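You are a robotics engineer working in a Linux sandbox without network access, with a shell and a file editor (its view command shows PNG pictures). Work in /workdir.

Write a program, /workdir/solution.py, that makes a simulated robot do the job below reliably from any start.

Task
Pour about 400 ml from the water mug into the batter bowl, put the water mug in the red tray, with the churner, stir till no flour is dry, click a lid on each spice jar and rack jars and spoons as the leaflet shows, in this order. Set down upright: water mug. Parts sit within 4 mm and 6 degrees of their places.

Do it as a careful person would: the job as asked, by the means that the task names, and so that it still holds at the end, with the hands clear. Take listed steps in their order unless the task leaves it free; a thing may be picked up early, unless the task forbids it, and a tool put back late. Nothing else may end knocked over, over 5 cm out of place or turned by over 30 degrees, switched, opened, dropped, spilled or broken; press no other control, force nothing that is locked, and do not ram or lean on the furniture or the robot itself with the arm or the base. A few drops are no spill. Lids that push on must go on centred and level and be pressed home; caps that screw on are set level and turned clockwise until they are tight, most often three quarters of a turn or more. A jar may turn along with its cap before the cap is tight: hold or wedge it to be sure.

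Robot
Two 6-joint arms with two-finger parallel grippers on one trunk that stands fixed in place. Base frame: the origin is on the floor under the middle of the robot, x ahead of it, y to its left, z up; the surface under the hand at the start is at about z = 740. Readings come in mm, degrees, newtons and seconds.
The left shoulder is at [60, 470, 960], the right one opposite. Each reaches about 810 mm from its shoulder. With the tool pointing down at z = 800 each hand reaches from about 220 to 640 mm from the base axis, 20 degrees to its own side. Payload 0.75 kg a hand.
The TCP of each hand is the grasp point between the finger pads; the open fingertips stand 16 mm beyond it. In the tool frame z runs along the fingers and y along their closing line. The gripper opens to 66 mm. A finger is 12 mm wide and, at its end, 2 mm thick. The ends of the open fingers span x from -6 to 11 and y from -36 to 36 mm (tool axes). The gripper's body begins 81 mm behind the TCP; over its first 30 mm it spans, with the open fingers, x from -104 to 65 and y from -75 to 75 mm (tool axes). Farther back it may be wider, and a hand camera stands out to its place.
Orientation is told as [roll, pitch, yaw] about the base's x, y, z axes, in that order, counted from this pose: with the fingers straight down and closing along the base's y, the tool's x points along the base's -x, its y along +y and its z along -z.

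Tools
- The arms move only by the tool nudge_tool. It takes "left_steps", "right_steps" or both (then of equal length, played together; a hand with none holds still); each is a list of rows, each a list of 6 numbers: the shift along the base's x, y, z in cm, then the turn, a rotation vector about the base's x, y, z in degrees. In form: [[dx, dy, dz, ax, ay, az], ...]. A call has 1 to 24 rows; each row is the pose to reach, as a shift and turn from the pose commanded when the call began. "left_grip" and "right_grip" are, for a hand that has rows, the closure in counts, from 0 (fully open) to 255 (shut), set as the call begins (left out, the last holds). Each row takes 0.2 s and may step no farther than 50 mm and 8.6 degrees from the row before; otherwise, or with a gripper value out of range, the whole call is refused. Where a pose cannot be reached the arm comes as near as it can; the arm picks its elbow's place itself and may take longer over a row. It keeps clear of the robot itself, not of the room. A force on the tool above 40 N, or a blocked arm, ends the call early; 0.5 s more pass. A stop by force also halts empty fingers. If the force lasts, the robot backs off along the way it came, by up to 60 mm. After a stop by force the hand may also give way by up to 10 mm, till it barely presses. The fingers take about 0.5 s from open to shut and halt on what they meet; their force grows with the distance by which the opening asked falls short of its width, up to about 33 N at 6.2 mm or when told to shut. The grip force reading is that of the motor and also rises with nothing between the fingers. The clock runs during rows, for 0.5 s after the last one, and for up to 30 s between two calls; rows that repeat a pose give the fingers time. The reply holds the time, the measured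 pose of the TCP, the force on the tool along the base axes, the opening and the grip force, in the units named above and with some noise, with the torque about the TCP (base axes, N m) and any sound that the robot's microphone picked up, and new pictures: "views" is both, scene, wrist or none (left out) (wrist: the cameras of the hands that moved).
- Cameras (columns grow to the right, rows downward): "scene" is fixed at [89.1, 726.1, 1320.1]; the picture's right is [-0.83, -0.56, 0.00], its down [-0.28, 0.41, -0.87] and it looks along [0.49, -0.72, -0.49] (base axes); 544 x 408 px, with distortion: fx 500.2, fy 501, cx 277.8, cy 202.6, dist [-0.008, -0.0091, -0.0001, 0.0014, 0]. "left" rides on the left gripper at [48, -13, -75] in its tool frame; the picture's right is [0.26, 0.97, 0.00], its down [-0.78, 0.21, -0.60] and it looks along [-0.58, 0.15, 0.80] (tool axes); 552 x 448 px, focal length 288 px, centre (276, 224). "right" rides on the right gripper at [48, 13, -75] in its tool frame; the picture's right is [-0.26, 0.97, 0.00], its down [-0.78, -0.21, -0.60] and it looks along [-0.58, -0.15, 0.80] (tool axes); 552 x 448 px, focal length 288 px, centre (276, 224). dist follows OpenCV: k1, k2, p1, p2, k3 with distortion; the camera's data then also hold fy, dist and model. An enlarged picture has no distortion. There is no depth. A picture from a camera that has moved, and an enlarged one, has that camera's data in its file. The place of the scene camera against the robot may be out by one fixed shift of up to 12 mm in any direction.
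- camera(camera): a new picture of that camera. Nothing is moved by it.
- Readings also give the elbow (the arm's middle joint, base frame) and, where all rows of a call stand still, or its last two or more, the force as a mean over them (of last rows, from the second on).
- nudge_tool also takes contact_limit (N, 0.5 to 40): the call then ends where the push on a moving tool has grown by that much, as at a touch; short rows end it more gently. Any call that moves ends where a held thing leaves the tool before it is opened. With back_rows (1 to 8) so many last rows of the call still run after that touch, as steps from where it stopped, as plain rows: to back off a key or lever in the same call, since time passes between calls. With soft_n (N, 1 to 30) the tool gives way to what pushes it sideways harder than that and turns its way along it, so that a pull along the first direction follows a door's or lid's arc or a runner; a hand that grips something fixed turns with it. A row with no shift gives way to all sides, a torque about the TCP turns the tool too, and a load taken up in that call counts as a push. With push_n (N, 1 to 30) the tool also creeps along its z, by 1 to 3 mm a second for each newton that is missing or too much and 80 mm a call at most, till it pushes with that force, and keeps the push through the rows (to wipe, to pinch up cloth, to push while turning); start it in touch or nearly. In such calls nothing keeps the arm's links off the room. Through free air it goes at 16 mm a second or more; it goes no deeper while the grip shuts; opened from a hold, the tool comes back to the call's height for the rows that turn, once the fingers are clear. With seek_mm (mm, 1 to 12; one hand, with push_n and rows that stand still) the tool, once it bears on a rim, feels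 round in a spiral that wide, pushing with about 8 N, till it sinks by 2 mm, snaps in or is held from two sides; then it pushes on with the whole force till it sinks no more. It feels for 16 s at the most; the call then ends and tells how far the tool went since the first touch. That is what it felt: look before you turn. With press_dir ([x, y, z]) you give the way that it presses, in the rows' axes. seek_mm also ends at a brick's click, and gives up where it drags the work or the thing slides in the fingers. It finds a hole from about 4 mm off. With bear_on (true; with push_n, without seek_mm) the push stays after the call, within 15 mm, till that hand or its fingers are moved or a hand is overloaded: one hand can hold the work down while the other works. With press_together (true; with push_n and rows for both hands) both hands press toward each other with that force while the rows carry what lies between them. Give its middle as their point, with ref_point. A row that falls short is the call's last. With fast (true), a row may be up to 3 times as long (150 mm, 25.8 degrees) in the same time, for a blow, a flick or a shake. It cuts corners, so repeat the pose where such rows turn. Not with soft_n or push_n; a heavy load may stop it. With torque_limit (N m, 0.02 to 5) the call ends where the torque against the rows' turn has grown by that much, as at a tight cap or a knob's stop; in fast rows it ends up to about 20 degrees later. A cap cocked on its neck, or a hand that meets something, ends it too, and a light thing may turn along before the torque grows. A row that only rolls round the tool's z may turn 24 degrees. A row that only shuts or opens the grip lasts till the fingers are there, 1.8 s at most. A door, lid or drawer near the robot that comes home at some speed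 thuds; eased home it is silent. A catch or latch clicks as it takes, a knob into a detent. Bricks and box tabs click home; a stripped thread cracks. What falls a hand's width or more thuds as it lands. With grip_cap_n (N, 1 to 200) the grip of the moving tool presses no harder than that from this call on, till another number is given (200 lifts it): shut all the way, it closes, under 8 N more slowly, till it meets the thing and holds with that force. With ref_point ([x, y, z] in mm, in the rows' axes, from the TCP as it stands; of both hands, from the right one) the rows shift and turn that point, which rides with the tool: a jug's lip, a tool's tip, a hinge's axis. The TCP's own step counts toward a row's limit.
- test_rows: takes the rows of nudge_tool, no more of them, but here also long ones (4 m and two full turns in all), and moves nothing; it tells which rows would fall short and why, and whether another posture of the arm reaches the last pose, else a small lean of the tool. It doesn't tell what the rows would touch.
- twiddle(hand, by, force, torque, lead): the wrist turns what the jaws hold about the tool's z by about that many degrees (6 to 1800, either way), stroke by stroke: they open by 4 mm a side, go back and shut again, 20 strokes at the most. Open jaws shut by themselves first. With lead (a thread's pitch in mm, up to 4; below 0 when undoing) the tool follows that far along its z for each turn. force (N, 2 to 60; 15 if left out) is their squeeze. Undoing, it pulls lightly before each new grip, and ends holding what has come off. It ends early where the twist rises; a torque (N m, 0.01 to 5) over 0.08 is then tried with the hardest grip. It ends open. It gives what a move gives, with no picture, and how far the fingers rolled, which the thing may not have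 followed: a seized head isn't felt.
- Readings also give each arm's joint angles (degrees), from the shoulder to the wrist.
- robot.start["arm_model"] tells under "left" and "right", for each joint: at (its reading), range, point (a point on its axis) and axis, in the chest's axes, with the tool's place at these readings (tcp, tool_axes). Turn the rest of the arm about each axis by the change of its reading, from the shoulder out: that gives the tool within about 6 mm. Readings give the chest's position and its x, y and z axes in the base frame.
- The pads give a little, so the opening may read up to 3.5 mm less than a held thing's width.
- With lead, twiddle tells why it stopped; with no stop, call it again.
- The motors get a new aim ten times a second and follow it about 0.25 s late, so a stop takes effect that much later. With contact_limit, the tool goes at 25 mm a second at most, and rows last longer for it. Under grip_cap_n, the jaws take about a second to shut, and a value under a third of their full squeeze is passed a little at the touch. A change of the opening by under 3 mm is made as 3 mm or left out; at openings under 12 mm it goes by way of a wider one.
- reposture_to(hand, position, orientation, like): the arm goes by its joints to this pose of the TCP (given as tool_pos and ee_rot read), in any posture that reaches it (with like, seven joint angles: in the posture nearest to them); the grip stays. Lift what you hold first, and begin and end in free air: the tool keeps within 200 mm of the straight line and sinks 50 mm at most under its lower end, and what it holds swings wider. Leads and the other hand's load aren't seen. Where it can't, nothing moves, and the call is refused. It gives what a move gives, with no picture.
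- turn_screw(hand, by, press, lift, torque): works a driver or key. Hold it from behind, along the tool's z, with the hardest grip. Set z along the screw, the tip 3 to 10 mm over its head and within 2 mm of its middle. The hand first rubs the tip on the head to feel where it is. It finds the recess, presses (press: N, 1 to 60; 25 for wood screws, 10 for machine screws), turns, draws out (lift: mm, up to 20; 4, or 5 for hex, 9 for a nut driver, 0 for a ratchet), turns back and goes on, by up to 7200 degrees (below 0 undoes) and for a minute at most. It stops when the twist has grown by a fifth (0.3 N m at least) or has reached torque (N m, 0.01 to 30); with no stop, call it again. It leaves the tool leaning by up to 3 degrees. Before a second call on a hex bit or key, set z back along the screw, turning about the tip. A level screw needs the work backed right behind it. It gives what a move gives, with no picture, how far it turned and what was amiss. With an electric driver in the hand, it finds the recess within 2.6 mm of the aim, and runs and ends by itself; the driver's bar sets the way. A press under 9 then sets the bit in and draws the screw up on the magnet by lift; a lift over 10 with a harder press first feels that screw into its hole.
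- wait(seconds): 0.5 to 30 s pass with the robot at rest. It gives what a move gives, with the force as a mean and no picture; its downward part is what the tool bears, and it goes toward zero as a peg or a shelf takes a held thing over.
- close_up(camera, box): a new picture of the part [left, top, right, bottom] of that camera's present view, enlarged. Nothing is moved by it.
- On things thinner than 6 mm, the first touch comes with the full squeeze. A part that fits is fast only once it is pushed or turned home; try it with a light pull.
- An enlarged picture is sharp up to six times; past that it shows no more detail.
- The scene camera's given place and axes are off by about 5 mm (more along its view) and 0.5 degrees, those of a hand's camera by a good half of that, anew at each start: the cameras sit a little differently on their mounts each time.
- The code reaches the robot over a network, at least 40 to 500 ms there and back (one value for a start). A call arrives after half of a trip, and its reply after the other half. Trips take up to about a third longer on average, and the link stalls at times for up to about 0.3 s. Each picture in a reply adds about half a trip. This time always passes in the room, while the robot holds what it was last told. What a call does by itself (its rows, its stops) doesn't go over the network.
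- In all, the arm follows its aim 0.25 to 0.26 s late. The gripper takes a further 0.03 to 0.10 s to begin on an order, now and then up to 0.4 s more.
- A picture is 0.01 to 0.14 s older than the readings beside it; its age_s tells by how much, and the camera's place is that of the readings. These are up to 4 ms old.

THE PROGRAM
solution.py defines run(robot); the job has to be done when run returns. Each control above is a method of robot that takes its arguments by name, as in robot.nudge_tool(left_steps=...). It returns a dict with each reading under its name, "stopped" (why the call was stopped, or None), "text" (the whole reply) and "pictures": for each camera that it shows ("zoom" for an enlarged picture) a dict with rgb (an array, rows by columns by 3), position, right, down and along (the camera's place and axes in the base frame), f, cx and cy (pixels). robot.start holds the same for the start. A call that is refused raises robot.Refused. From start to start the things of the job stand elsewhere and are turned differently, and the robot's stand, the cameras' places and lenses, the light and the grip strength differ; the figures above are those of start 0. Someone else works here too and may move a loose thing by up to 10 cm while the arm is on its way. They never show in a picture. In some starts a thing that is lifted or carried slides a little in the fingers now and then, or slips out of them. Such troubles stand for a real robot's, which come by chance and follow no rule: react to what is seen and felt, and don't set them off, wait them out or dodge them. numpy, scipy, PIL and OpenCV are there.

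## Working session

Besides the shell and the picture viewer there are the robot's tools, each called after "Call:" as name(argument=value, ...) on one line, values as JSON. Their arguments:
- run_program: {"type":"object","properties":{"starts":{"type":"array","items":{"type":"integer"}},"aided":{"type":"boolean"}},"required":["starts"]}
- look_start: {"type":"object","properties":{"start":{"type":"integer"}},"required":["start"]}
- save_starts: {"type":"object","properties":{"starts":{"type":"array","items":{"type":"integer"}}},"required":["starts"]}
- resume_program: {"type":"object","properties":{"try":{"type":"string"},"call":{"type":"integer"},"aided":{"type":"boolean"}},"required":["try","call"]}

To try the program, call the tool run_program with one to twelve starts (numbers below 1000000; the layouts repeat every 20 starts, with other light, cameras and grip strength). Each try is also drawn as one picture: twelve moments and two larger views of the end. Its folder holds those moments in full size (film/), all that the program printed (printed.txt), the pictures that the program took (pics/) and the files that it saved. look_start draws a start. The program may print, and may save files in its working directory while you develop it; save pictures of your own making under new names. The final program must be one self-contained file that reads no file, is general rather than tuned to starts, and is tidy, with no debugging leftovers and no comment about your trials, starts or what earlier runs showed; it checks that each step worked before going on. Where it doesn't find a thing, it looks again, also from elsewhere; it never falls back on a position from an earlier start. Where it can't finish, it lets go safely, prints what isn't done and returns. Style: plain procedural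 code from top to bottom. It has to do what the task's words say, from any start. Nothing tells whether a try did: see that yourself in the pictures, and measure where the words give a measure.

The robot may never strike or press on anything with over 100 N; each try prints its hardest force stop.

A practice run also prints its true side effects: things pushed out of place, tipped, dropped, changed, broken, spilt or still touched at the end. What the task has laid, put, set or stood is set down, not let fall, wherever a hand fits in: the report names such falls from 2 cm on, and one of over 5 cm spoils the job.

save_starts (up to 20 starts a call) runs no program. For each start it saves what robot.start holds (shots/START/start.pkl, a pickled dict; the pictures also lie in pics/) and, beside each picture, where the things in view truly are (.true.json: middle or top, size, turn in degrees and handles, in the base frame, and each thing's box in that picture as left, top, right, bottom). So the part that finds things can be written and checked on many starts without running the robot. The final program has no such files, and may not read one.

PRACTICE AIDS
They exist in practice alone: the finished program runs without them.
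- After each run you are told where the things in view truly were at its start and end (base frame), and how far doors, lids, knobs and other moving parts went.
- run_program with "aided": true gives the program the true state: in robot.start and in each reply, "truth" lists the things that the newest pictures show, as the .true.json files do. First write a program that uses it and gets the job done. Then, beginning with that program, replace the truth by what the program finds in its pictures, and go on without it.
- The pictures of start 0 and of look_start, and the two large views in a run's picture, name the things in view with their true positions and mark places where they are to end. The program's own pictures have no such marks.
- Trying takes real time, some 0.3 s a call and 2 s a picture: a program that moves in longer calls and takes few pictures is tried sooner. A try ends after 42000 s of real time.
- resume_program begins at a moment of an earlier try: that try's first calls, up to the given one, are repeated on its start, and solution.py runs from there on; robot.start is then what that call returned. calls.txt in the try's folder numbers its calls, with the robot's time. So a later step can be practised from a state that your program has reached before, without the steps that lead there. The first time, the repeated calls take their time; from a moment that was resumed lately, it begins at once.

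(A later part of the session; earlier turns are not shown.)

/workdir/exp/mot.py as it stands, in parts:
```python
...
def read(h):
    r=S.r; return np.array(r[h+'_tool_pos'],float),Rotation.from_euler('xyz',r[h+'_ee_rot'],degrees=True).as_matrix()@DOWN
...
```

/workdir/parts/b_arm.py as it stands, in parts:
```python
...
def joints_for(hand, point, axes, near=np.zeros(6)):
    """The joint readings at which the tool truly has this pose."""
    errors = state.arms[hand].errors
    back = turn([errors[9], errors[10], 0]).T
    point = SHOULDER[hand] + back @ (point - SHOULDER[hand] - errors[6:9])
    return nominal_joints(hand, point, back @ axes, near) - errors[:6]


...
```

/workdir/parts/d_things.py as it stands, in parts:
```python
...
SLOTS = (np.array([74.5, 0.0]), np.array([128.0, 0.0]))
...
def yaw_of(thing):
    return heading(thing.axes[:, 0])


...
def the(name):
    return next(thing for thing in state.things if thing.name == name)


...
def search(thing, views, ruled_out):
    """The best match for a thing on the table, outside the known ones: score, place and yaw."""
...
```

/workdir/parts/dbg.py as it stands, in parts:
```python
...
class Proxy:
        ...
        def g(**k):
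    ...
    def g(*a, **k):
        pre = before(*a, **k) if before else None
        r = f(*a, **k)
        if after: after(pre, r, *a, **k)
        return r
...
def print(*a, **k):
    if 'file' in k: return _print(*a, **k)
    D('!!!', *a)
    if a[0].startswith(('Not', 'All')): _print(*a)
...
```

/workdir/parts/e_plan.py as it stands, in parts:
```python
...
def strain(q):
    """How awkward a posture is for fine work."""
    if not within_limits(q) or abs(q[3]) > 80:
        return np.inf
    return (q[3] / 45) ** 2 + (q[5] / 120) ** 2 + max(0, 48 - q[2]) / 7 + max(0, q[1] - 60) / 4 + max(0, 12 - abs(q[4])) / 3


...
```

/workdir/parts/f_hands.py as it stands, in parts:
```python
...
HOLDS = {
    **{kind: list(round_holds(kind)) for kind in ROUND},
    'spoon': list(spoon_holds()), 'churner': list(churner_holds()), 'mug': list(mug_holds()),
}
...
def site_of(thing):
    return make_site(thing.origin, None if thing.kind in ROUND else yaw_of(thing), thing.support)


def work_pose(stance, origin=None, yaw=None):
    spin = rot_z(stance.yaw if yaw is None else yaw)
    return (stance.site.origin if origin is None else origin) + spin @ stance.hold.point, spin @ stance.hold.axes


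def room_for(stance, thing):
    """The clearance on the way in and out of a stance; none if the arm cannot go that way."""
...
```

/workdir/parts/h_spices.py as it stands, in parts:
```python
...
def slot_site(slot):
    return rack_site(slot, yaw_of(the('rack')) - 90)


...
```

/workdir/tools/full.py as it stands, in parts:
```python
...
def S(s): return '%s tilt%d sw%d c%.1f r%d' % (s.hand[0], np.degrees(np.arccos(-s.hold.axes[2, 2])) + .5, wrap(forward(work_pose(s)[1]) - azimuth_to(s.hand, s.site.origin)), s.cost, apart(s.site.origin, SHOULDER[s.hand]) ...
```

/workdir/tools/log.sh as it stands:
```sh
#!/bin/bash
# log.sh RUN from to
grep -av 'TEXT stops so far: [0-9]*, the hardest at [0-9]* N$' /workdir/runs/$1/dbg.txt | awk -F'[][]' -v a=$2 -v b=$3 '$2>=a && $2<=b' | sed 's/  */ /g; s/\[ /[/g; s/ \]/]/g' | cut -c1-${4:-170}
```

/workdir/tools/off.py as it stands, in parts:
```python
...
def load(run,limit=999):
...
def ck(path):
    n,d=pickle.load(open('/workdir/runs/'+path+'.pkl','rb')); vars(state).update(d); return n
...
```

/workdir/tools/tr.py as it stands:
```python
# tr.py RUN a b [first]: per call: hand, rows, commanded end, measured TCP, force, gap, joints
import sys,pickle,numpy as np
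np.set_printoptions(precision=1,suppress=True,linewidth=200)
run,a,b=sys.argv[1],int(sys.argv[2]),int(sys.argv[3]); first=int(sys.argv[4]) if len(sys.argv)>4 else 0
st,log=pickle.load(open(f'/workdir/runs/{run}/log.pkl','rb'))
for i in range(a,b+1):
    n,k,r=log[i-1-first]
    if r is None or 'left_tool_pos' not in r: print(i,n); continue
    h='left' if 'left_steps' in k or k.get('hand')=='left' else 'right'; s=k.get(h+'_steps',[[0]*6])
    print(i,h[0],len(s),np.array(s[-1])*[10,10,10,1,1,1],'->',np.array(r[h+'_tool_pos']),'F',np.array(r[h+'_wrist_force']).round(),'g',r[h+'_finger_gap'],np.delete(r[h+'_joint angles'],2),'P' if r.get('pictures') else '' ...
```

```bash
cd /workdir; python tools/tr.py 028_start115 255 259; python tools/tr.py 028_start115 269 272; python tools/tr.py 028_start115 293 296; grep -n "def grip" -A42 old9/f_hands.py | sed -n 18,42p; grep -n "def set_gap" -A16 old9/b_arm.py; grep -n "spoon" parts/d_things.py | head -20
```

```text
255 r 4 [ -1.2  -3.5 -67.5  -0.2   1.5  -1.2] -> [ 577.9 -372.2  803.4] F [ 1. -1.  2.] g 32.0 [   3.6   47.5   67.4   20.5   69.4 -106.6] P 
256 r 4 [ -4.2  13.3 -37.    0.1   0.2   0. ] -> [ 572.2 -359.5  765.8] F [ 2. -0.  2.] g 32.0 [   5.    50.6   69.5   21.4   64.3 -107.3]  
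257 r 2 [ 0.  0. -0. -0.  0.  0.] -> [ 572.  -359.5  765.5] F [ 1. -0.  2.] g 32.0 [   5.    50.6   69.6   21.4   64.3 -107.3]  
258 r 3 [0. 0. 0. 0. 0. 0.] -> [ 571.8 -359.3  765.1] F [-2. -0.  2.] g 17.3 [   5.    50.6   69.6   21.4   64.3 -107.3]  
259 r 3 [0. 0. 0. 0. 0. 0.] -> [ 571.7 -359.2  765. ] F [-2.  0.  2.] g 5.1 [   5.    50.6   69.6   21.4   64.3 -107.3]  STOP
269 r 2 [ 0.9 -0.5  1.2 -0.4 -0.1  0.5] -> [ 567.8 -340.3  765.1] F [-4. -0.  1.] g 32.0 [   7.7   54.6   61.4   18.4   73.3 -119.7]  
270 r 2 [ 0.  0. -0.  0.  0. -0.] -> [ 567.8 -340.   765. ] F [-3. -0.  1.] g 32.0 [   7.7   54.6   61.4   18.4   73.3 -119.7]  
271 r 3 [-0.  0.  0.  0.  0.  0.] -> [ 568.1 -340.   764.8] F [-2. -0.  2.] g 18.6 [   7.7   54.7   61.4   18.4   73.1 -119.7]  
272 r 3 [ 0.  0.  0. -0.  0. -0.] -> [ 568.  -339.9  764.7] F [-2. -1.  2.] g 3.2 [   7.7   54.7   61.4   18.4   73.2 -119.7]  
293 r 4 [ 17.6   9.4 -32.7  -0.   -0.2   0. ] -> [ 732.8 -432.8  766.6] F [-12.   0.   2.] g 32.0 [ -0.6  65.3  42.5  17.7  46.4 -35.3]  
294 r 2 [0. 0. 0. 0. 0. 0.] -> [ 732.8 -432.8  766.6] F [-12.  -0.   3.] g 32.0 [ -0.6  65.3  42.4  17.7  46.4 -35.3]  
295 r 3 [0. 0. 0. 0. 0. 0.] -> [ 732.  -433.1  763.9] F [-1. -1.  1.] g 15.0 [ -0.6  65.5  42.6  17.6  46.2 -35.3]  
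296 r 3 [0. 0. 0. 0. 0. 0.] -> [ 732.1 -433.2  763.8] F [-1. -1.  1.] g 14.7 [ -0.5  65.5  42.6  17.5  46.1 -35.3]  
212-    if thing.kind in ROUND and unit(view.place - at(thing.origin, BULK[thing.kind][0][5]))[2] > 0.7:
213-        measure(view, thing)
214-    slide(hand, *pose(0), speed=0.6)
215-    point = settle(hand, *pose(0), 1.0, 1.3)
216-    set_gap(hand, hold.opening)  # a pause, in which the joints may creep on
217-    settle(hand, point, pose(0)[1], 1.3, 1.8)
218-    for squeeze in hold.squeezes:
219-        set_gap(hand, 0, squeeze)
220-    arm.pick = stance
221-    if not holding(hand) or (thing.kind == 'spoon' and arm.gap < SPOON_GAP):
222-        set_gap(hand, hold.opening)
223-        slide(hand, *pose(1))
224-        lose(thing)
225-    if thing.kind in ROUND:
226-        thing.axes = rot_z(stance.yaw)
227-    stance.site, stance.yaw = site_of(thing), yaw_of(thing)
228-    arm.load, thing.status = thing, 'held'
229-    point, axes = tool_pose(hand)
230-    off_centre = (point + 6 * axes[:, 2] - pose(0)[0] - 6 * pose(0)[1][:, 2]) @ axes[:, 1]
231-    pushed = 0 if thing.kind == 'mug' else off_centre * axes[:, 1]
232-    note_grasp(hand, to_world(thing, (hold.creep, 0, 0)) + pushed, thing.axes)
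233-
234-
235-def pick_up(thing, stance):
236-    hand = stance.hand
249:def set_gap(hand, gap, squeeze=FULL_SQUEEZE):
250-    """Work the fingers, the arm at rest."""
251-    command(hand, [state.arms[hand].aim_q] * (4 if squeeze == FULL_SQUEEZE else 7), gap=gap, grip_cap_n=squeeze)
252-
253-
254-def bear_down(hand, force, rest):
255-    """Push straight down at the TCP, by aiming each joint beyond the aim `rest` that it had at the touch."""
256-    arm = state.arms[hand]
257-    levers = slopes(lambda q: nominal_pose(hand, q)[0], arm.q, 0.01)[1]
258-    goal = rest + np.degrees(levers.T @ (-force * UP)) / 1000 / JOINT_STIFFNESS
259-    command(hand, [arm.aim_q + t * (goal - arm.aim_q) for t in (0.3, 0.6, 0.85, 1, 1, 1)])
260-
261-
262-def start_arms(robot):
263-    state.robot, state.snaps = robot, 0
264-    state.arms = {hand: Record(errors=np.zeros(17), lag=np.array([-JOINT_PLAY, JOINT_PLAY]), load=None, adrift=True,
265-                               table_colour=np.array([-0.19, -0.13, 5.0])) for hand in SIDE}
4:# a shaft; the rack's x runs toward the spoon slots and its y toward the back.
37:    'spoon': [(0.5, 'china', 12, -30, -25, 0, 0, 19), (0.5, 'china', 26, 12, 50, 0, 0, 5),
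44:                'churner': np.arange(0, 180, 2), 'spoon': np.arange(0, 360, 5)}
53:    'spoon': [(-36, -24, 0, 0, 23, 18), (0, 52, 0, 0, 8, 36)],
55:EDGE_NOISE = {'lid': 0.3, 'capped': 0.4, 'rack': 0.4, 'mug': 0.6, 'jar': 0.7, 'spoon': 0.9, 'tray': 1.2, 'churner': 1.2}
209:    if thing.kind == 'spoon':
356:        + [('spoon', 'spoon %d' % n) for n in (1, 2)] + [('lid', 'lid %d' % n) for n in range(1, 7)]
425:        if thing.kind == 'spoon' and thing.home:
```

```bash
cd /workdir; tools/log.sh 028_start100 190 208 170; tools/log.sh 028_start100 250 275 170; cat /tmp/pr.py
```

```text
[190] sight rack match 1.00 shown 0.27 [0.8 -0.6 -0.2] [-0. 0. -0.5] d 203.9
[190] seen True rack [656.5 -195.3] -83.5 jump 1.1 TRUE [653.0, -193.0, 754.0] yaw -83.0 tilt 0 z [740.0, 768.0]
[190] PUT turmeric r tilt49 sw0 c1.0 r738
[194] settle [-1.9 1.1 -3.9] 3 [-1.6 0.3 -2.2]
[197] probe False [-1. -0.1 -1.9 0.6 0.4] [-4.9 -3.8 3.8]
[199] settle [-0.4 0.4 -8.3] 2 [0.5 -0.5 1.2]
[202] probe False [0.3 0.2 -1.2 0.7 0.4] [-10.3 -6.9 4.8]
[205] settle [-4.9 0.6 -7.6] 3 [0.3 -0.2 -0.6]
[208] probe False [1.1 -0.3 -2.2 0.4 0.3] [-1.2 -1.1 7.]
[250] lower (7, 3, -0.5) [0.5 -2. 15.2 0. 0.2] -> [1.9 -1.1 0. -0.4 0.] [-4. -4.2 5.4]
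[250] GRIP turmeric r tilt49 sw0 c0.0 r557
[251] sight turmeric match 0.97 shown 1.00 [-1.7 -0.8 -0.2] [-0. -0. -0.] d 215.2
[251] seen True turmeric [462.9 -87.5] 44.4 jump 2.3 TRUE [458.0, -86.0, 769.0] yaw -31.0 tilt 0 z [740.0, 798.0]
[252] sight turmeric match 0.77 shown 1.00 [-1.1 0.9 -0.2] [-0. -0. 0.] d 156.1
[253] settle [0.7 -0.6 1.4] 0 [0.7 -0.6 1.4]
[254] gap 46.4 off [1.6 -0.1 0.5] [-3.7 -3. 1.9]
[255] sight rack match 0.97 shown 0.29 [-0.4 -0.6 -0.] [-0. 0. -0.2] d 203.4
[255] seen True rack [657. -194.6] -83.2 jump 1.0 TRUE [653.0, -193.0, 754.0] yaw -83.0 tilt 0 z [740.0, 768.0]
[255] PUT turmeric r tilt49 sw0 c1.0 r739
[259] settle [-2.7 0.4 -6.4] 3 [1. 0.6 0.7]
[260] probe True [-0.5 -0.5 -7.7 0.9 -0.] [-9.7 -6.8 2.1]
[261] lower [-1.5] [-0.5 -0.5 6.3 0.9 -0.] -> [1.3 -0.4 0. -0.2 0.2] [3.5 2. 3.5]
[261] ===== rack the chilli jar sim 532.7 cpu 59.0 wall 12.2
[261] GRIP chilli r tilt42 sw0 c0.0 r380
[262] sight chilli match 0.97 shown 1.00 [-1.1 0.4 -0.1] [0. -0. 0.] d 217.6
[262] seen True chilli [316.3 -188.] -35.6 jump 1.2 TRUE [313.0, -188.0, 769.0] yaw -131.0 tilt 0 z [740.0, 798.0]
[263] sight chilli match 0.97 shown 1.00 [0.6 -0.3 -0.2] [-0. -0. 0.] d 162.6
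[265] settle [-1.8 0.1 -1.4] 1 [-1.2 0.1 -1.1]
[266] gap 46.1 off [-1.6 0.2 -0.1] [-2.8 -1.8 0.3]
[267] sight rack match 0.98 shown 0.36 [-0.1 0.2 0.] [0. -0. 0.2] d 203.8
[267] seen True rack [657. -194.6] -83.0 jump 0.0 TRUE [653.0, -193.0, 754.0] yaw -83.0 tilt 0 z [740.0, 768.0]
[267] sight chilli match 0.47 shown 0.50 [-0. -0. 0.6] [-0. 0. 0.] d 125.2
[267] PUT chilli r tilt42 sw15 c0.6 r713
[269] settle [-0.3 -0.7 0.3] 1 [0.1 -0.4 0.3]
[270] probe True [-0.2 0.1 -4.5 1. 0.1] [-8.7 -3.9 2.]
[271] lower [-1.5] [-0.2 0.1 9.5 1. 0.1] -> [1.3 -0. -0.5 -0.1 0.] [2.9 0.2 5.6]
[271] ===== rack the mustard jar sim 549.6 cpu 59.6 wall 12.5
[271] GRIP mustard r tilt35 sw-64 c1.8 r516
[272] sight mustard match 0.93 shown 1.00 [-0. -1.2 -0.1] [-0. -0. 0.] d 222.7
[272] seen True mustard [547.9 -300.] -6.9 jump 1.3 TRUE [544.0, -299.0, 769.0] yaw -46.0 tilt 0 z [740.0, 798.0]
[273] sight mustard match 0.83 shown 1.00 [0.5 -0.6 -0.4] [0. 0. -0.] d 166.9
[275] settle [0.5 1.8 -0.3] 1 [1.2 0.9 0.1]
import glob,re,numpy as np
for f in sorted(glob.glob('/workdir/runs/026_*/dbg.txt')):
    L=open(f).read().split('\n'); cur=None; out=[]; lid=[]
    for l in L:
        m=re.search(r'===== (rack|close) the (\w+) jar',l)
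        if '=====' in l: cur=m and m.group(1); (out if cur=='rack' else lid).append('' ) if cur else None
        if cur and ' probe ' in l: (out if cur=='rack' else lid)[-1]+='+' if 'True' in l else '-'
        if cur=='close' and 'bear ' in l: lid[-1]+=' '+l.split()[2]
        if cur=='close' and 'snap' in l: lid[-1]+='S'
    print(f[-15:-8],' '.join(out),'|',' /'.join(x.replace(' 0','').replace(' 7 13','') for x in lid))
```

```bash
cd /workdir; cat > tools/stats.py <<'E'
import glob,re,sys
for f in sorted(glob.glob('/workdir/runs/%s_*/dbg.txt' % sys.argv[1])):
    L=open(f,errors='replace').read().split('\n'); cur=None; out=[]; lid=[]; T={}; tr=0
    for l in L:
        m=re.search(r'===== (.*) sim ([\d.]+)',l)
        if m:
            w=m.group(1); cur='rack' if re.match(r'rack the \w+ jar',w) else 'close' if w.startswith('close') else None
            if cur: (out if cur=='rack' else lid).append('')
            key='stir' if w.startswith('stir') else 'back' if 'churner' in w else cur or ('spoon' if w.startswith('rack spoon') else 'away' if 'hands away' in w else None)
            if key: T.setdefault(key,float(m.group(2)))
        m=re.search(r'END sim ([\d.]+)',l)
        if m: T['end']=float(m.group(1))
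        if cur and ' probe ' in l: (out if cur=='rack' else lid)[-1]+='+' if 'True' in l else '-'
        if cur=='close' and ' bear ' in l: lid[-1]+='S' if 'snap 1' in l else 'b'
        if '!!!' in l and 'While' in l: tr+=1
    k=list(T); 
    print(f.split('/')[-2][9:],'|',' '.join(lid),'|',' '.join(out),'| t0 %d '%T.get('stir',0),' '.join('%s %d'%(a,T[b]-T[a]) for a,b in zip(k,k[1:])),'= %d'%(T.get('end',0)-T.get('stir',0)),'tr',tr, [l for l in L if 'All done' in l or 'Not done' in l or 'Error' in l][-1:][0][-40:] if any('All done' in l or 'Not done' in l or 'Error' in l for l in L) else '')
E
python tools/stats.py 028
```

```text
100 | +S +S +S +S +S +S | ---------+ + + ---+ + + | t0 266  stir 54 back 8 close 95 rack 216 spoon 68 away 2 = 445 tr 1 [379] !!! All done.
101 | ---+bS +S +bS +S +S +S | + -+ + + + + | t0 134  stir 55 back 9 close 139 rack 118 spoon 57 away 3 = 382 tr 0 [225] !!! All done.
102 | +S ---+S +bS +S +bS +S | +  + + + + | t0 231  stir 49 back 10 close 118 rack 290 spoon 62 away 2 = 534 tr 17 done: rack the chilli jar; rack spoon 1.
103 | +S +S +S +S +bS +S |      ---+ | t0 365  stir 54 back 29 close 100 rack 454 spoon 37 away 3 = 679 tr 38 t jar; rack the cumin jar; rack spoon 2.
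105 |   +bS +bS +S +S | +  -+ +  + | t0 175  stir 57 back 13 close 253 rack 104 spoon 49 away 4 = 482 tr 23 rack the chilli jar; rack the cumin jar.
106 | +S +S +bS +bS +S +S | + + + + -+ + | t0 199  stir 53 back 13 close 112 rack 110 spoon 92 away 2 = 383 tr 2 [286] !!! All done.
109 | +S +S +S +S +S +S | + + + + + + | t0 183  stir 52 back 8 close 84 rack 134 spoon 43 away 2 = 326 tr 2 [248] !!! All done.
111 | +S +S +S +S +S +S | + + + + + -+ | t0 263  stir 52 back 8 close 106 rack 129 spoon 60 away 3 = 360 tr 1 [306] !!! All done.
112 | +S +S +S +S +S +S |  + +  --+ ---+ | t0 209  stir 55 back 8 close 94 rack 359 spoon 47 away 2 = 568 tr 10 ack the turmeric jar; rack the salt jar.
115 | +S +S +S +S +bS +bS | + + + + + + | t0 203  stir 50 back 7 close 101 rack 144 spoon 130 away 2 = 437 tr 7 [329] !!! All done.
117 | -+bS +bS +bS +S +S +S | + -+ + ----+ + ----+ | t0 225  stir 55 back 25 close 138 rack 165 spoon 93 away 2 = 481 tr 4 [362] !!! All done.
119 | ---------+S +S +S +bS +S +S | + + + -+ + + | t0 183  stir 47 back 8 close 152 rack 137 spoon 43 away 2 = 392 tr 4 [323] !!! All done.
```

```bash
cd /workdir; ls runs/027_start80 runs/027_start86 | head -40; grep -a "=====" runs/027_start86/dbg.txt | cut -c1-140
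```

```text
runs/027_start80:
calls.txt
ck_110.pkl
ck_148.pkl
ck_2.pkl
ck_203.pkl
ck_55.pkl
dbg.txt
film
film.png
log.pkl
pics
printed.txt
solution.py

runs/027_start86:
calls.txt
ck_118.pkl
ck_151.pkl
ck_2.pkl
ck_204.pkl
ck_55.pkl
dbg.txt
film
film.png
log.pkl
pics
printed.txt
solution.py
[2] ===== find the things sim 1.7 cpu 0.4 wall 0.0
[55] ===== pour the water sim 128.6 cpu 44.1 wall 6.0
[118] ===== put the mug in the tray sim 284.2 cpu 48.4 wall 59.2
[151] ===== stir the batter sim 338.9 cpu 49.7 wall 61.1
[204] ===== close the chilli jar sim 470.6 cpu 57.1 wall 207.0
```

```bash
cd /workdir; cat > /tmp/rate.py <<'E'
import pickle,glob,sys,numpy as np
for f in sorted(glob.glob('/workdir/runs/027_*/log.pkl')):
    st,LOG=pickle.load(open(f,'rb'))
    T=[(d['t'],d['wall']) for n,k,d in LOG if d and 't' in d and 'left_tool_pos' in d]
    T=np.array(T); g=np.arange(120,T[-1,0],15); w=np.interp(g,T[:,0],T[:,1])
    print(f.split('/')[-2][9:], 'end %d'%T[-1,0],' '.join('%2d'%x for x in np.diff(w)/15))
E
python /tmp/rate.py; for s in 80 86 92; do grep -a "=====\|TIP\|tipped" runs/027_start$s/dbg.txt | cut -c1-100; done
```

```text
80 end 517  6  8  4  1  1 10 101  6  2  1  1  1  1  1  1 57 97 89 81 96 82 72 84 81 79 75
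81 end 560  0  4  9  6  0  2  1  5 110 19  1  2  1  1  1  1  1  1  1 64 95 92 101 96 81 85 87 83 80
82 end 556  0  9  9  2  0  1  1 65 64  1  1  1  1  1  1  1  1  1 64 94 90 93 95 81 78 82 84 80 85
83 end 554  0  7  9  3  0  1  1 43 85  8  1  1  1  1  1  2  1  1 23 98 94 93 98 86 80 87 86 79
85 end 498  6  9  4  1  2  5 106 13  1  1  1  1  1  1 10 97 93 90 103 89 79 87 85 82 80
86 end 516  4  8  6  1  6 20 70 81 21  7  2  1  1  3  1  1  1 79 94 107 98 81 84 87 85 80
89 end 495  6  9  4  1  1  9 105  9  2  1  1  1  1  1 42 98 91 88 100 85 77 86 87 79 80
92 end 507  7  9  3  1  1  3 102 11  1  1  1  1  1  1  1 49 99 92 90 101 85 79 87 88 79
93 end 540  1  9  9  1  0  1  3 105 21  1  1  1  1  1  1  1  1 73 94 90 91 92 77 75 80 83 75 77
94 end 562  0  5  9  5  0  1  1 42 86  1  2  1  1  1  1  1  1  1  5 95 96 92 97 85 75 81 83 81 77
97 end 518  7  9  3  1  1 13 102  5  1  1  1  1  1  1  1 49 98 89 80 94 81 72 81 78 76 73
98 end 515  7  9  4  1  1  9 105  8  1  1  1  1  2  1  1 17 97 90 85 100 89 77 85 84 80 77
[2] ===== find the things sim 1.6 cpu 0.4 wall 0.0
[55] ===== pour the water sim 124.5 cpu 44.3 wall 5.9
[76] TIP 448.9 48.9 81.7 nearer 24 side 1 sim 188.7
[88]   tipped sim 226.6 wall 36.3 4.7
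[110] ===== put the mug in the tray sim 258.0 cpu 47.8 wall 37.3
[148] ===== stir the batter sim 314.1 cpu 49.0 wall 38.6
[203] ===== close the turmeric jar sim 441.0 cpu 55.9 wall 173.1
[2] ===== find the things sim 1.7 cpu 0.4 wall 0.0
[55] ===== pour the water sim 128.6 cpu 44.1 wall 6.0
[77] TIP 445.5 45.5 82.2 nearer 0 side 1 sim 195.7
[90]   tipped sim 238.1 wall 50.7 4.2
[118] ===== put the mug in the tray sim 284.2 cpu 48.4 wall 59.2
[151] ===== stir the batter sim 338.9 cpu 49.7 wall 61.1
[204] ===== close the chilli jar sim 470.6 cpu 57.1 wall 207.0
[2] ===== find the things sim 1.8 cpu 0.5 wall 0.0
[55] ===== pour the water sim 122.9 cpu 44.2 wall 6.4
[78] TIP 444.3 44.3 82.3 nearer 0 side -1 sim 187.1
[92]   tipped sim 229.2 wall 36.9 3.6
[117] ===== put the mug in the tray sim 268.6 cpu 47.9 wall 37.9
[150] ===== stir the batter sim 315.5 cpu 49.3 wall 39.0
[207] ===== close the salt jar sim 445.9 cpu 56.9 wall 183.7
[232] ===== close the cumin jar sim 486.1 cpu 59.5 wall 241.6
```

```bash
cd /workdir; cat tools/full.py | head -50; ls runs/028_start102/*.pkl | tr '\n' ' '; sed -n 1,62p parts/d_things.py
```

```text
# offline helpers with all parts
exec(open('/workdir/tools/off.py').read())
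for _f in sorted(glob.glob('/workdir/parts/[e-z]_*.py')): exec(compile(open(_f).read(),_f,'exec'))
def pics(run,calls,first=0):
    st,log=pickle.load(open(f'/workdir/runs/{run}/log.pkl','rb'))
    return [list(dec(p)['rgb'][...,::-1] for p in log[c-1-first][2]['pictures'].values())[0] for c in calls]
def cks(run): return sorted(int(f.split('_')[-1][:-4]) for f in glob.glob('/workdir/runs/%s/ck_*'%run))
def ck_at(run,call): return ck(run+'/ck_%d'%max(c for c in cks(run) if c<=call))
RUNS={**{s-20:'021_start%d'%s for s in range(30,40)},**{s:'020_start%d'%s for s in (1,2,3,4,5,7,8,9)},0:'023_start40',6:'023_start46'}
def surveyed(run):
    """state right after the survey, with the present perception (cached)"""
    import os
    f='/tmp/sv_%s.pkl'%run
    if not os.path.exists(f):
        n=ck(run+'/ck_%d'%cks(run)[1]); V=list(logviews(run,range(1,n+1)).values()); T=state.things; state.things=[]; find_leaflet(V); state.things=T
        m=the('mug'); m.axes=handle_first(m,V); pickle.dump(vars(state),open(f,'wb'))
    vars(state).update(pickle.load(open(f,'rb')))
def S(s): return '%s tilt%d sw%d c%.1f r%d' % (s.hand[0], np.degrees(np.arccos(-s.hold.axes[2, 2])) + .5, wrap(forward(work_pose(s)[1]) - azimuth_to(s.hand, s.site.origin)), s.cost, apart(s.site.origin, SHOULDER[s.hand])) if s else None
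runs/028_start102/ck_114.pkl runs/028_start102/ck_120.pkl runs/028_start102/ck_130.pkl runs/028_start102/ck_151.pkl runs/028_start102/ck_162.pkl runs/028_start102/ck_170.pkl runs/028_start102/ck_181.pkl runs/028_start102/ck_190.pkl runs/028_start102/ck_2.pkl runs/028_start102/ck_203.pkl runs/028_start102/ck_25.pkl runs/028_start102/ck_282.pkl runs/028_start102/ck_30.pkl runs/028_start102/ck_333.pkl runs/028_start102/ck_345.pkl runs/028_start102/ck_356.pkl runs/028_start102/ck_365.pkl runs/028_start102/ck_383.pkl runs/028_start102/ck_40.pkl runs/028_start102/ck_407.pkl runs/028_start102/ck_48.pkl runs/028_start102/ck_56.pkl runs/028_start102/ck_63.pkl runs/028_start102/ck_78.pkl runs/028_start102/ck_88.pkl runs/028_start102/ck_97.pkl runs/028_start102/log.pkl 
# ------------------------------------------------------------------ things
# A thing's frame has its origin under its middle. Its x runs along a handle or
# a shaft; the rack's x runs toward the spoon slots and its y toward the back.
# The leaflet's origin is at the middle of its front edge, with x toward the back.

LID_RADIUS, LID_HEIGHT = 23.95, 14.5
JAR_RADIUS, JAR_HEIGHT = 21.0, 58.0
SPICE_RADIUS, SPICE_HEIGHT = 19.0, 42.7
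CAPPED_HEIGHT = 61.0
MUG_RIM, MUG_HEIGHT = 42.3, 129.0
MUG_HANDLE = np.array([(50.0, 113), (56, 113), (62, 112), (69, 108), (73, 99), (73, 85), (73, 72), (73, 59)])  # x and height
BOWL_RIM, BOWL_HEIGHT = 92.0, 81.0
RACK_TOP, RACK_FLOOR = 28.0, 14.0
TRAY_FLOOR = 5.0
SHAFT_HEIGHT = 15.5
LEAFLET_HALF, LEAFLET_HEIGHT, LEAFLET_LEAN = 215.0, 275.0, 0.42
HOLES = {name: np.array([-119.0 + 64 * (n % 3), 40.0 - 68 * (n // 3)]) for n, name in enumerate(SPICES)}
LABEL = np.array([26.4, 6.1, 0])
SLOTS = (np.array([74.5, 0.0]), np.array([128.0, 0.0]))
CHURNER_ENDS = {-1: ((-114, 9), (-104, 15.5)), 1: ((114, 13), (111, 15.5))}  # rings: x and radius
SPOON_RIM = np.array([[-59, 0, 13.5], [-56, 11, 14.3], [-46.5, 19, 14.3], [-35, 22.5, 14.3], [-24, 23, 14.2], [-12, 20, 15.5],
                      [-2, 14, 18], [10, 10.7, 22.5], [25, 8.8, 26.7], [40, 7.7, 30], [54, 6.7, 33.3], [60, 0, 34]])

# Patches that make up the look of each kind from above: weight, colour (None: the thing's own),
# height, a core box (x from, x to, half width) and the range of distances from that box.
PATCHES = {
    'leaflet': [(1, 'china', 2, 2, 16, LEAFLET_HALF, 0, 1), (-1, 'china', 2, -14, -3, LEAFLET_HALF, 0, 1)],
    'rack': [(1, 'teak', 25, -155, 155, 68, 0, 1), (-1, 'teak', 25, -159, 159, 72, 6, 18)],
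    'tray': [(1, 'red', 3, -30, 30, 30, 0, 20), (-1, 'red', 3, -30, 30, 30, 28, 38)],
    'bowl': [(0.6, 'flour', 14, 0, 0, 0, 0, 42), (-0.3, 'flour', 14, 0, 0, 0, 60, 75),
             (-0.8, 'table', 80, 0, 0, 0, 87, 92), (0.8, 'table', 80, 0, 0, 0, 95, 100)],
    'mug': [(1, 'mug', 128, 0, 0, 0, 0, 37), (-1, 'mug', 128, 0, 0, 0, 46, 54)],
    'churner': [(0.8, 'wood', 15, -80, 80, 0, 0, 6), (-0.8, 'wood', 15, -100, 100, 0, 20, 26)]
    + [patch for x in (-99, 99) for patch in ((-0.3, 'table', 15, x, x, 0, 0, 14), (0.3, 'table', 15, x, x, 0, 19, 24))],
    'jar': [(1, None, 34, 0, 0, 0, 0, 17), (-1, None, 34, 0, 0, 0, 33, 41)],
    'spoon': [(0.5, 'china', 12, -30, -25, 0, 0, 19), (0.5, 'china', 26, 12, 50, 0, 0, 5),
              (-0.5, 'china', 12, -34, -25, 0, 27, 33), (-0.5, 'china', 26, 20, 52, 0, 13, 19)],
}
for kind, top in (('lid', LID_HEIGHT), ('capped', CAPPED_HEIGHT)):
    PATCHES[kind] = [(1, 'steel', top, 0, 0, 0, 0, 21), (-1, 'steel', top, 0, 0, 0, 27, 33),
                     (-0.2, 'table', top, 0, 0, 0, 0, 21), (0.2, 'table', top, 0, 0, 0, 27, 33)]
SEARCH_TURNS = {'leaflet': np.arange(-24, 25, 1.5), 'rack': np.arange(-120, -59, 2), 'tray': np.arange(0, 90, 6),
                'churner': np.arange(0, 180, 2), 'spoon': np.arange(0, 360, 5)}
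# Room that each kind takes up: core box (x from, x to, y from, y to), margin round it, height.
BULK = {
    'rack': [(-159, 47, -72, 72, 0, RACK_TOP), (47, 159, -72, 72, 0, 20)],
    'tray': [(-44, 44, -44, 44, 14, 10)], 'bowl': [(0, 0, 0, 0, BOWL_RIM, BOWL_HEIGHT)],
    'mug': [(0, 0, 0, 0, MUG_RIM, MUG_HEIGHT), (0, 76, 0, 0, 6, 121)],
    'churner': [(-105, 105, 0, 0, 9, 25), (-99, -99, 0, 0, 16, 31), (92, 99, 0, 0, 16, 31)],
    'jar': [(0, 0, 0, 0, JAR_RADIUS, JAR_HEIGHT)], 'capped': [(0, 0, 0, 0, LID_RADIUS, CAPPED_HEIGHT)],
    'lid': [(0, 0, 0, 0, LID_RADIUS, LID_HEIGHT)],
    'spoon': [(-36, -24, 0, 0, 23, 18), (0, 52, 0, 0, 8, 36)],
}
EDGE_NOISE = {'lid': 0.3, 'capped': 0.4, 'rack': 0.4, 'mug': 0.6, 'jar': 0.7, 'spoon': 0.9, 'tray': 1.2, 'churner': 1.2}
# Blur moves all edges of a thing out or in together, so that part of a misfit counts little.
BLUR_SHARE = 0.8
CELL = 2.5


def to_world(thing, points):
    return thing.origin + np.asarray(points, float) @ thing.axes.T
```

```bash
cd /workdir; cat > /tmp/s102.py <<'E'
exec(open('/workdir/tools/full.py').read())
ck('028_start102/ck_383')
sp=the('spoon 1'); print(sp.origin,yaw_of(sp),sp.support and sp.support.name, sp.status)
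goal=slot_site(SLOTS[0]); print(goal.origin,goal.yaw)
for site in (site_of(sp),goal):
  for hold in HOLDS['spoon'][:6]:
    s=Record(hand='right',hold=hold,site=site,yaw=site.yaw,cost=0); q=joints_for('right',*work_pose(s)); print(S(s),'strain %.1f'%strain(q),'room %.1f'%room_for(s,sp),q.round())
E
python /tmp/s102.py; python tools/tr.py 028_start102 376 382
```

```text
[ 694.41 -303.3   754.  ] -176.84804621371657 rack known
[ 691.24 -306.83  754.  ] -169.6355189120922
r tilt0 sw-11 c0.0 r655 strain inf room 0.0 [16. 77. 11. -3. 92. 13.]
r tilt10 sw-11 c0.0 r655 strain inf room 0.0 [17. 70. 26. -6. 75. 15.]
r tilt20 sw-11 c0.0 r655 strain 0.1 room -3.4 [ 18.  58.  52. -10.  51.  18.]
r tilt30 sw-11 c0.0 r655 strain 0.2 room -2.2 [ 18.  52.  67. -17.  33.  26.]
r tilt40 sw-11 c0.0 r655 strain 0.9 room -0.5 [ 19.  49.  77. -38.  18.  47.]
r tilt15 sw-11 c0.0 r655 strain inf room 0.0 [ 15.  78.  11.  -0. 106.  13.]
r tilt0 sw-4 c0.0 r651 strain inf room 0.0 [16. 77. 11. -3. 92.  6.]
r tilt10 sw-4 c0.0 r651 strain 4.0 room 4.1 [16. 67. 32. -4. 71.  6.]
r tilt20 sw-4 c0.0 r651 strain 0.0 room 7.0 [16. 56. 55. -6. 49.  8.]
r tilt30 sw-4 c0.0 r651 strain 0.0 room 4.8 [17. 51. 70. -9. 30. 11.]
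r tilt40 sw-4 c0.0 r651 strain 0.3 room 3.7 [ 17.  48.  80. -21.  13.  23.]
r tilt15 sw-4 c0.0 r651 strain inf room 0.0 [ 15.  78.  11.  -2. 106.   6.]
376 r 10 [249.8  33.7 209.2  -4.5  12.6  -3.6] -> [ 621.4 -323.5  969.5] F [-13.  -4.  -3.] g 17.7 [16.3 48.8 30.6 -4.9 94.7  6.8] P 
377 r 6 [  47.8   14.2 -175.6    2.5  -13.8    3. ] -> [ 666.6 -309.2  797. ] F [ 2. -0.  2.] g 17.7 [16.5 53.8 56.9 -6.8 49.1  8.3]  
378 r 2 [ 0.3  1.3 -0.4  0.4  0.3 -0.2] -> [ 665.7 -308.7  793.6] F [-6. -2.  2.] g 17.7 [16.5 54.1 56.9 -6.8 49.   8.4]  
379 r 2 [ 2.9 -0.7 -5.4  0.3 -0.4 -0.1] -> [ 667.4 -308.   786.2] F [-6. -2.  2.] g 17.7 [16.5 55.4 55.8 -6.6 49.1  8.7]  
380 r 2 [ 0.   0.  -4.  -0.   0.   0.1] -> [ 667.1 -308.   782.1] F [-7. -2.  2.] g 17.7 [16.5 55.8 55.7 -6.6 48.8  8.7]  
381 r 2 [ 0.   0.  -3.5 -0.   0.   0. ] -> [ 667.8 -307.7  779.9] F [-6. -2.  2.] g 17.7 [16.5 56.  55.7 -6.7 48.4  8.7]  
382 r 7 [-17.   -4.2 128.5   0.4  -0.8  -0.3] -> [ 649.2 -310.5  888.4] F [ 0.  0. -4.] g 31.6 [16.8 43.7 57.8 -6.  59.3  7.7] P 
```

```bash
cd /workdir; cat > /tmp/sp.py <<'E'
import pickle,glob,sys,numpy as np
for run in sys.argv[1:]:
  for f in sorted(glob.glob('/workdir/runs/%s_*/log.pkl'%run)):
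    st,LOG=pickle.load(open(f,'rb')); out=[]
    for i,(n,k,d) in enumerate(LOG):
        if d and k.get('grip_cap_n')==7:
            h='right' if 'right_grip' in k else 'left'; g=[]
            for n2,k2,d2 in LOG[i:i+30]:
                if k2.get('grip_cap_n')==200: break
                if d2 and h+'_finger_gap' in d2: g.append(d2[h+'_finger_gap'])
            out.append('%.1f %.1f>%.1f>%.1f'%(g[0],g[min(1,len(g)-1)],g[min(2,len(g)-1)],g[-1]))
    print(f.split('/')[-2],' | '.join(out))
E
python /tmp/sp.py 026 028
```

```text
026_start60 19.5 19.5>19.5>19.5 | 22.0 22.0>22.0>22.0
026_start61 18.9 18.6>18.6>18.6 | 19.5 19.2>19.2>19.2
026_start62 19.6 18.9>18.9>18.5 | 20.7 20.4>20.4>20.4 | 21.1 19.6>19.6>19.2 | 17.0 17.0>17.0>16.6 | 18.5 17.4>17.4>17.0 | 21.1 19.6>19.2>18.9 | 19.2 18.9>18.9>18.9
026_start63 20.0 19.8>19.8>19.6 | 18.8 18.6>18.6>18.6 | 18.6 18.4>18.2>18.0 | 19.0 18.6>18.6>18.6
026_start66 20.1 20.1>20.1>20.1 | 19.8 19.8>19.8>19.8
026_start69 17.4 16.9>16.9>16.9 | 19.0 18.8>18.8>18.5
026_start71 19.4 19.2>19.2>19.2 | 21.1 20.9>20.9>20.9 | 19.7 19.2>19.2>19.2
026_start72 20.1 19.8>19.8>19.8 | 19.5 19.2>19.2>19.2 | 18.6 18.3>18.3>18.3 | 19.5 19.2>19.2>19.2
026_start75 19.3 19.1>19.1>18.9 | 18.4 18.2>18.2>18.2
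026_start77 19.8 19.2>19.2>19.2 | 21.1 20.8>20.8>20.7
026_start78 17.5 17.2>17.2>16.5 | 19.8 19.5>19.5>19.1 | 18.8 18.5>18.5>18.5 | 20.5 20.5>20.5>20.5 | 19.8 19.8>19.8>19.5
026_start79 19.4 19.2>19.2>18.9 | 19.2 18.9>18.9>18.6
028_start100 19.4 19.4>19.4>19.4 | 19.4 17.6>17.6>17.6 | 19.4 18.0>18.0>18.0
028_start101 18.7 18.7>18.7>18.7 | 19.5 19.5>19.5>19.5
028_start102 19.0 19.0>17.7>17.7 | 20.1 19.4>19.4>19.4
028_start103 19.0 19.0>19.0>19.0 | 19.8 19.8>19.8>19.5
028_start105 19.0 19.0>19.0>19.0 | 20.4 20.4>20.4>20.4
028_start106 19.5 19.4>19.4>19.4 | 19.4 19.2>19.2>19.0
028_start109 20.2 20.0>20.0>20.0 | 21.0 18.5>18.5>18.5
028_start111 19.4 18.9>18.9>18.9 | 18.9 18.7>18.7>18.7 | 18.9 18.7>18.7>18.7
028_start112 19.2 19.2>19.2>18.9 | 18.5 18.2>18.2>18.2 | 20.6 20.3>20.3>20.3
028_start115 17.3 5.1>5.1>5.1 | 18.6 3.2>3.2>3.2 | 19.2 18.9>18.9>18.9 | 15.0 14.7>14.7>14.7 | 16.3 15.7>15.7>15.7 | 18.9 18.6>18.6>18.6
028_start117 21.0 19.5>19.5>19.5 | 20.0 19.8>19.8>19.5
028_start119 17.6 17.3>17.3>17.2 | 19.0 18.7>18.7>18.7
```

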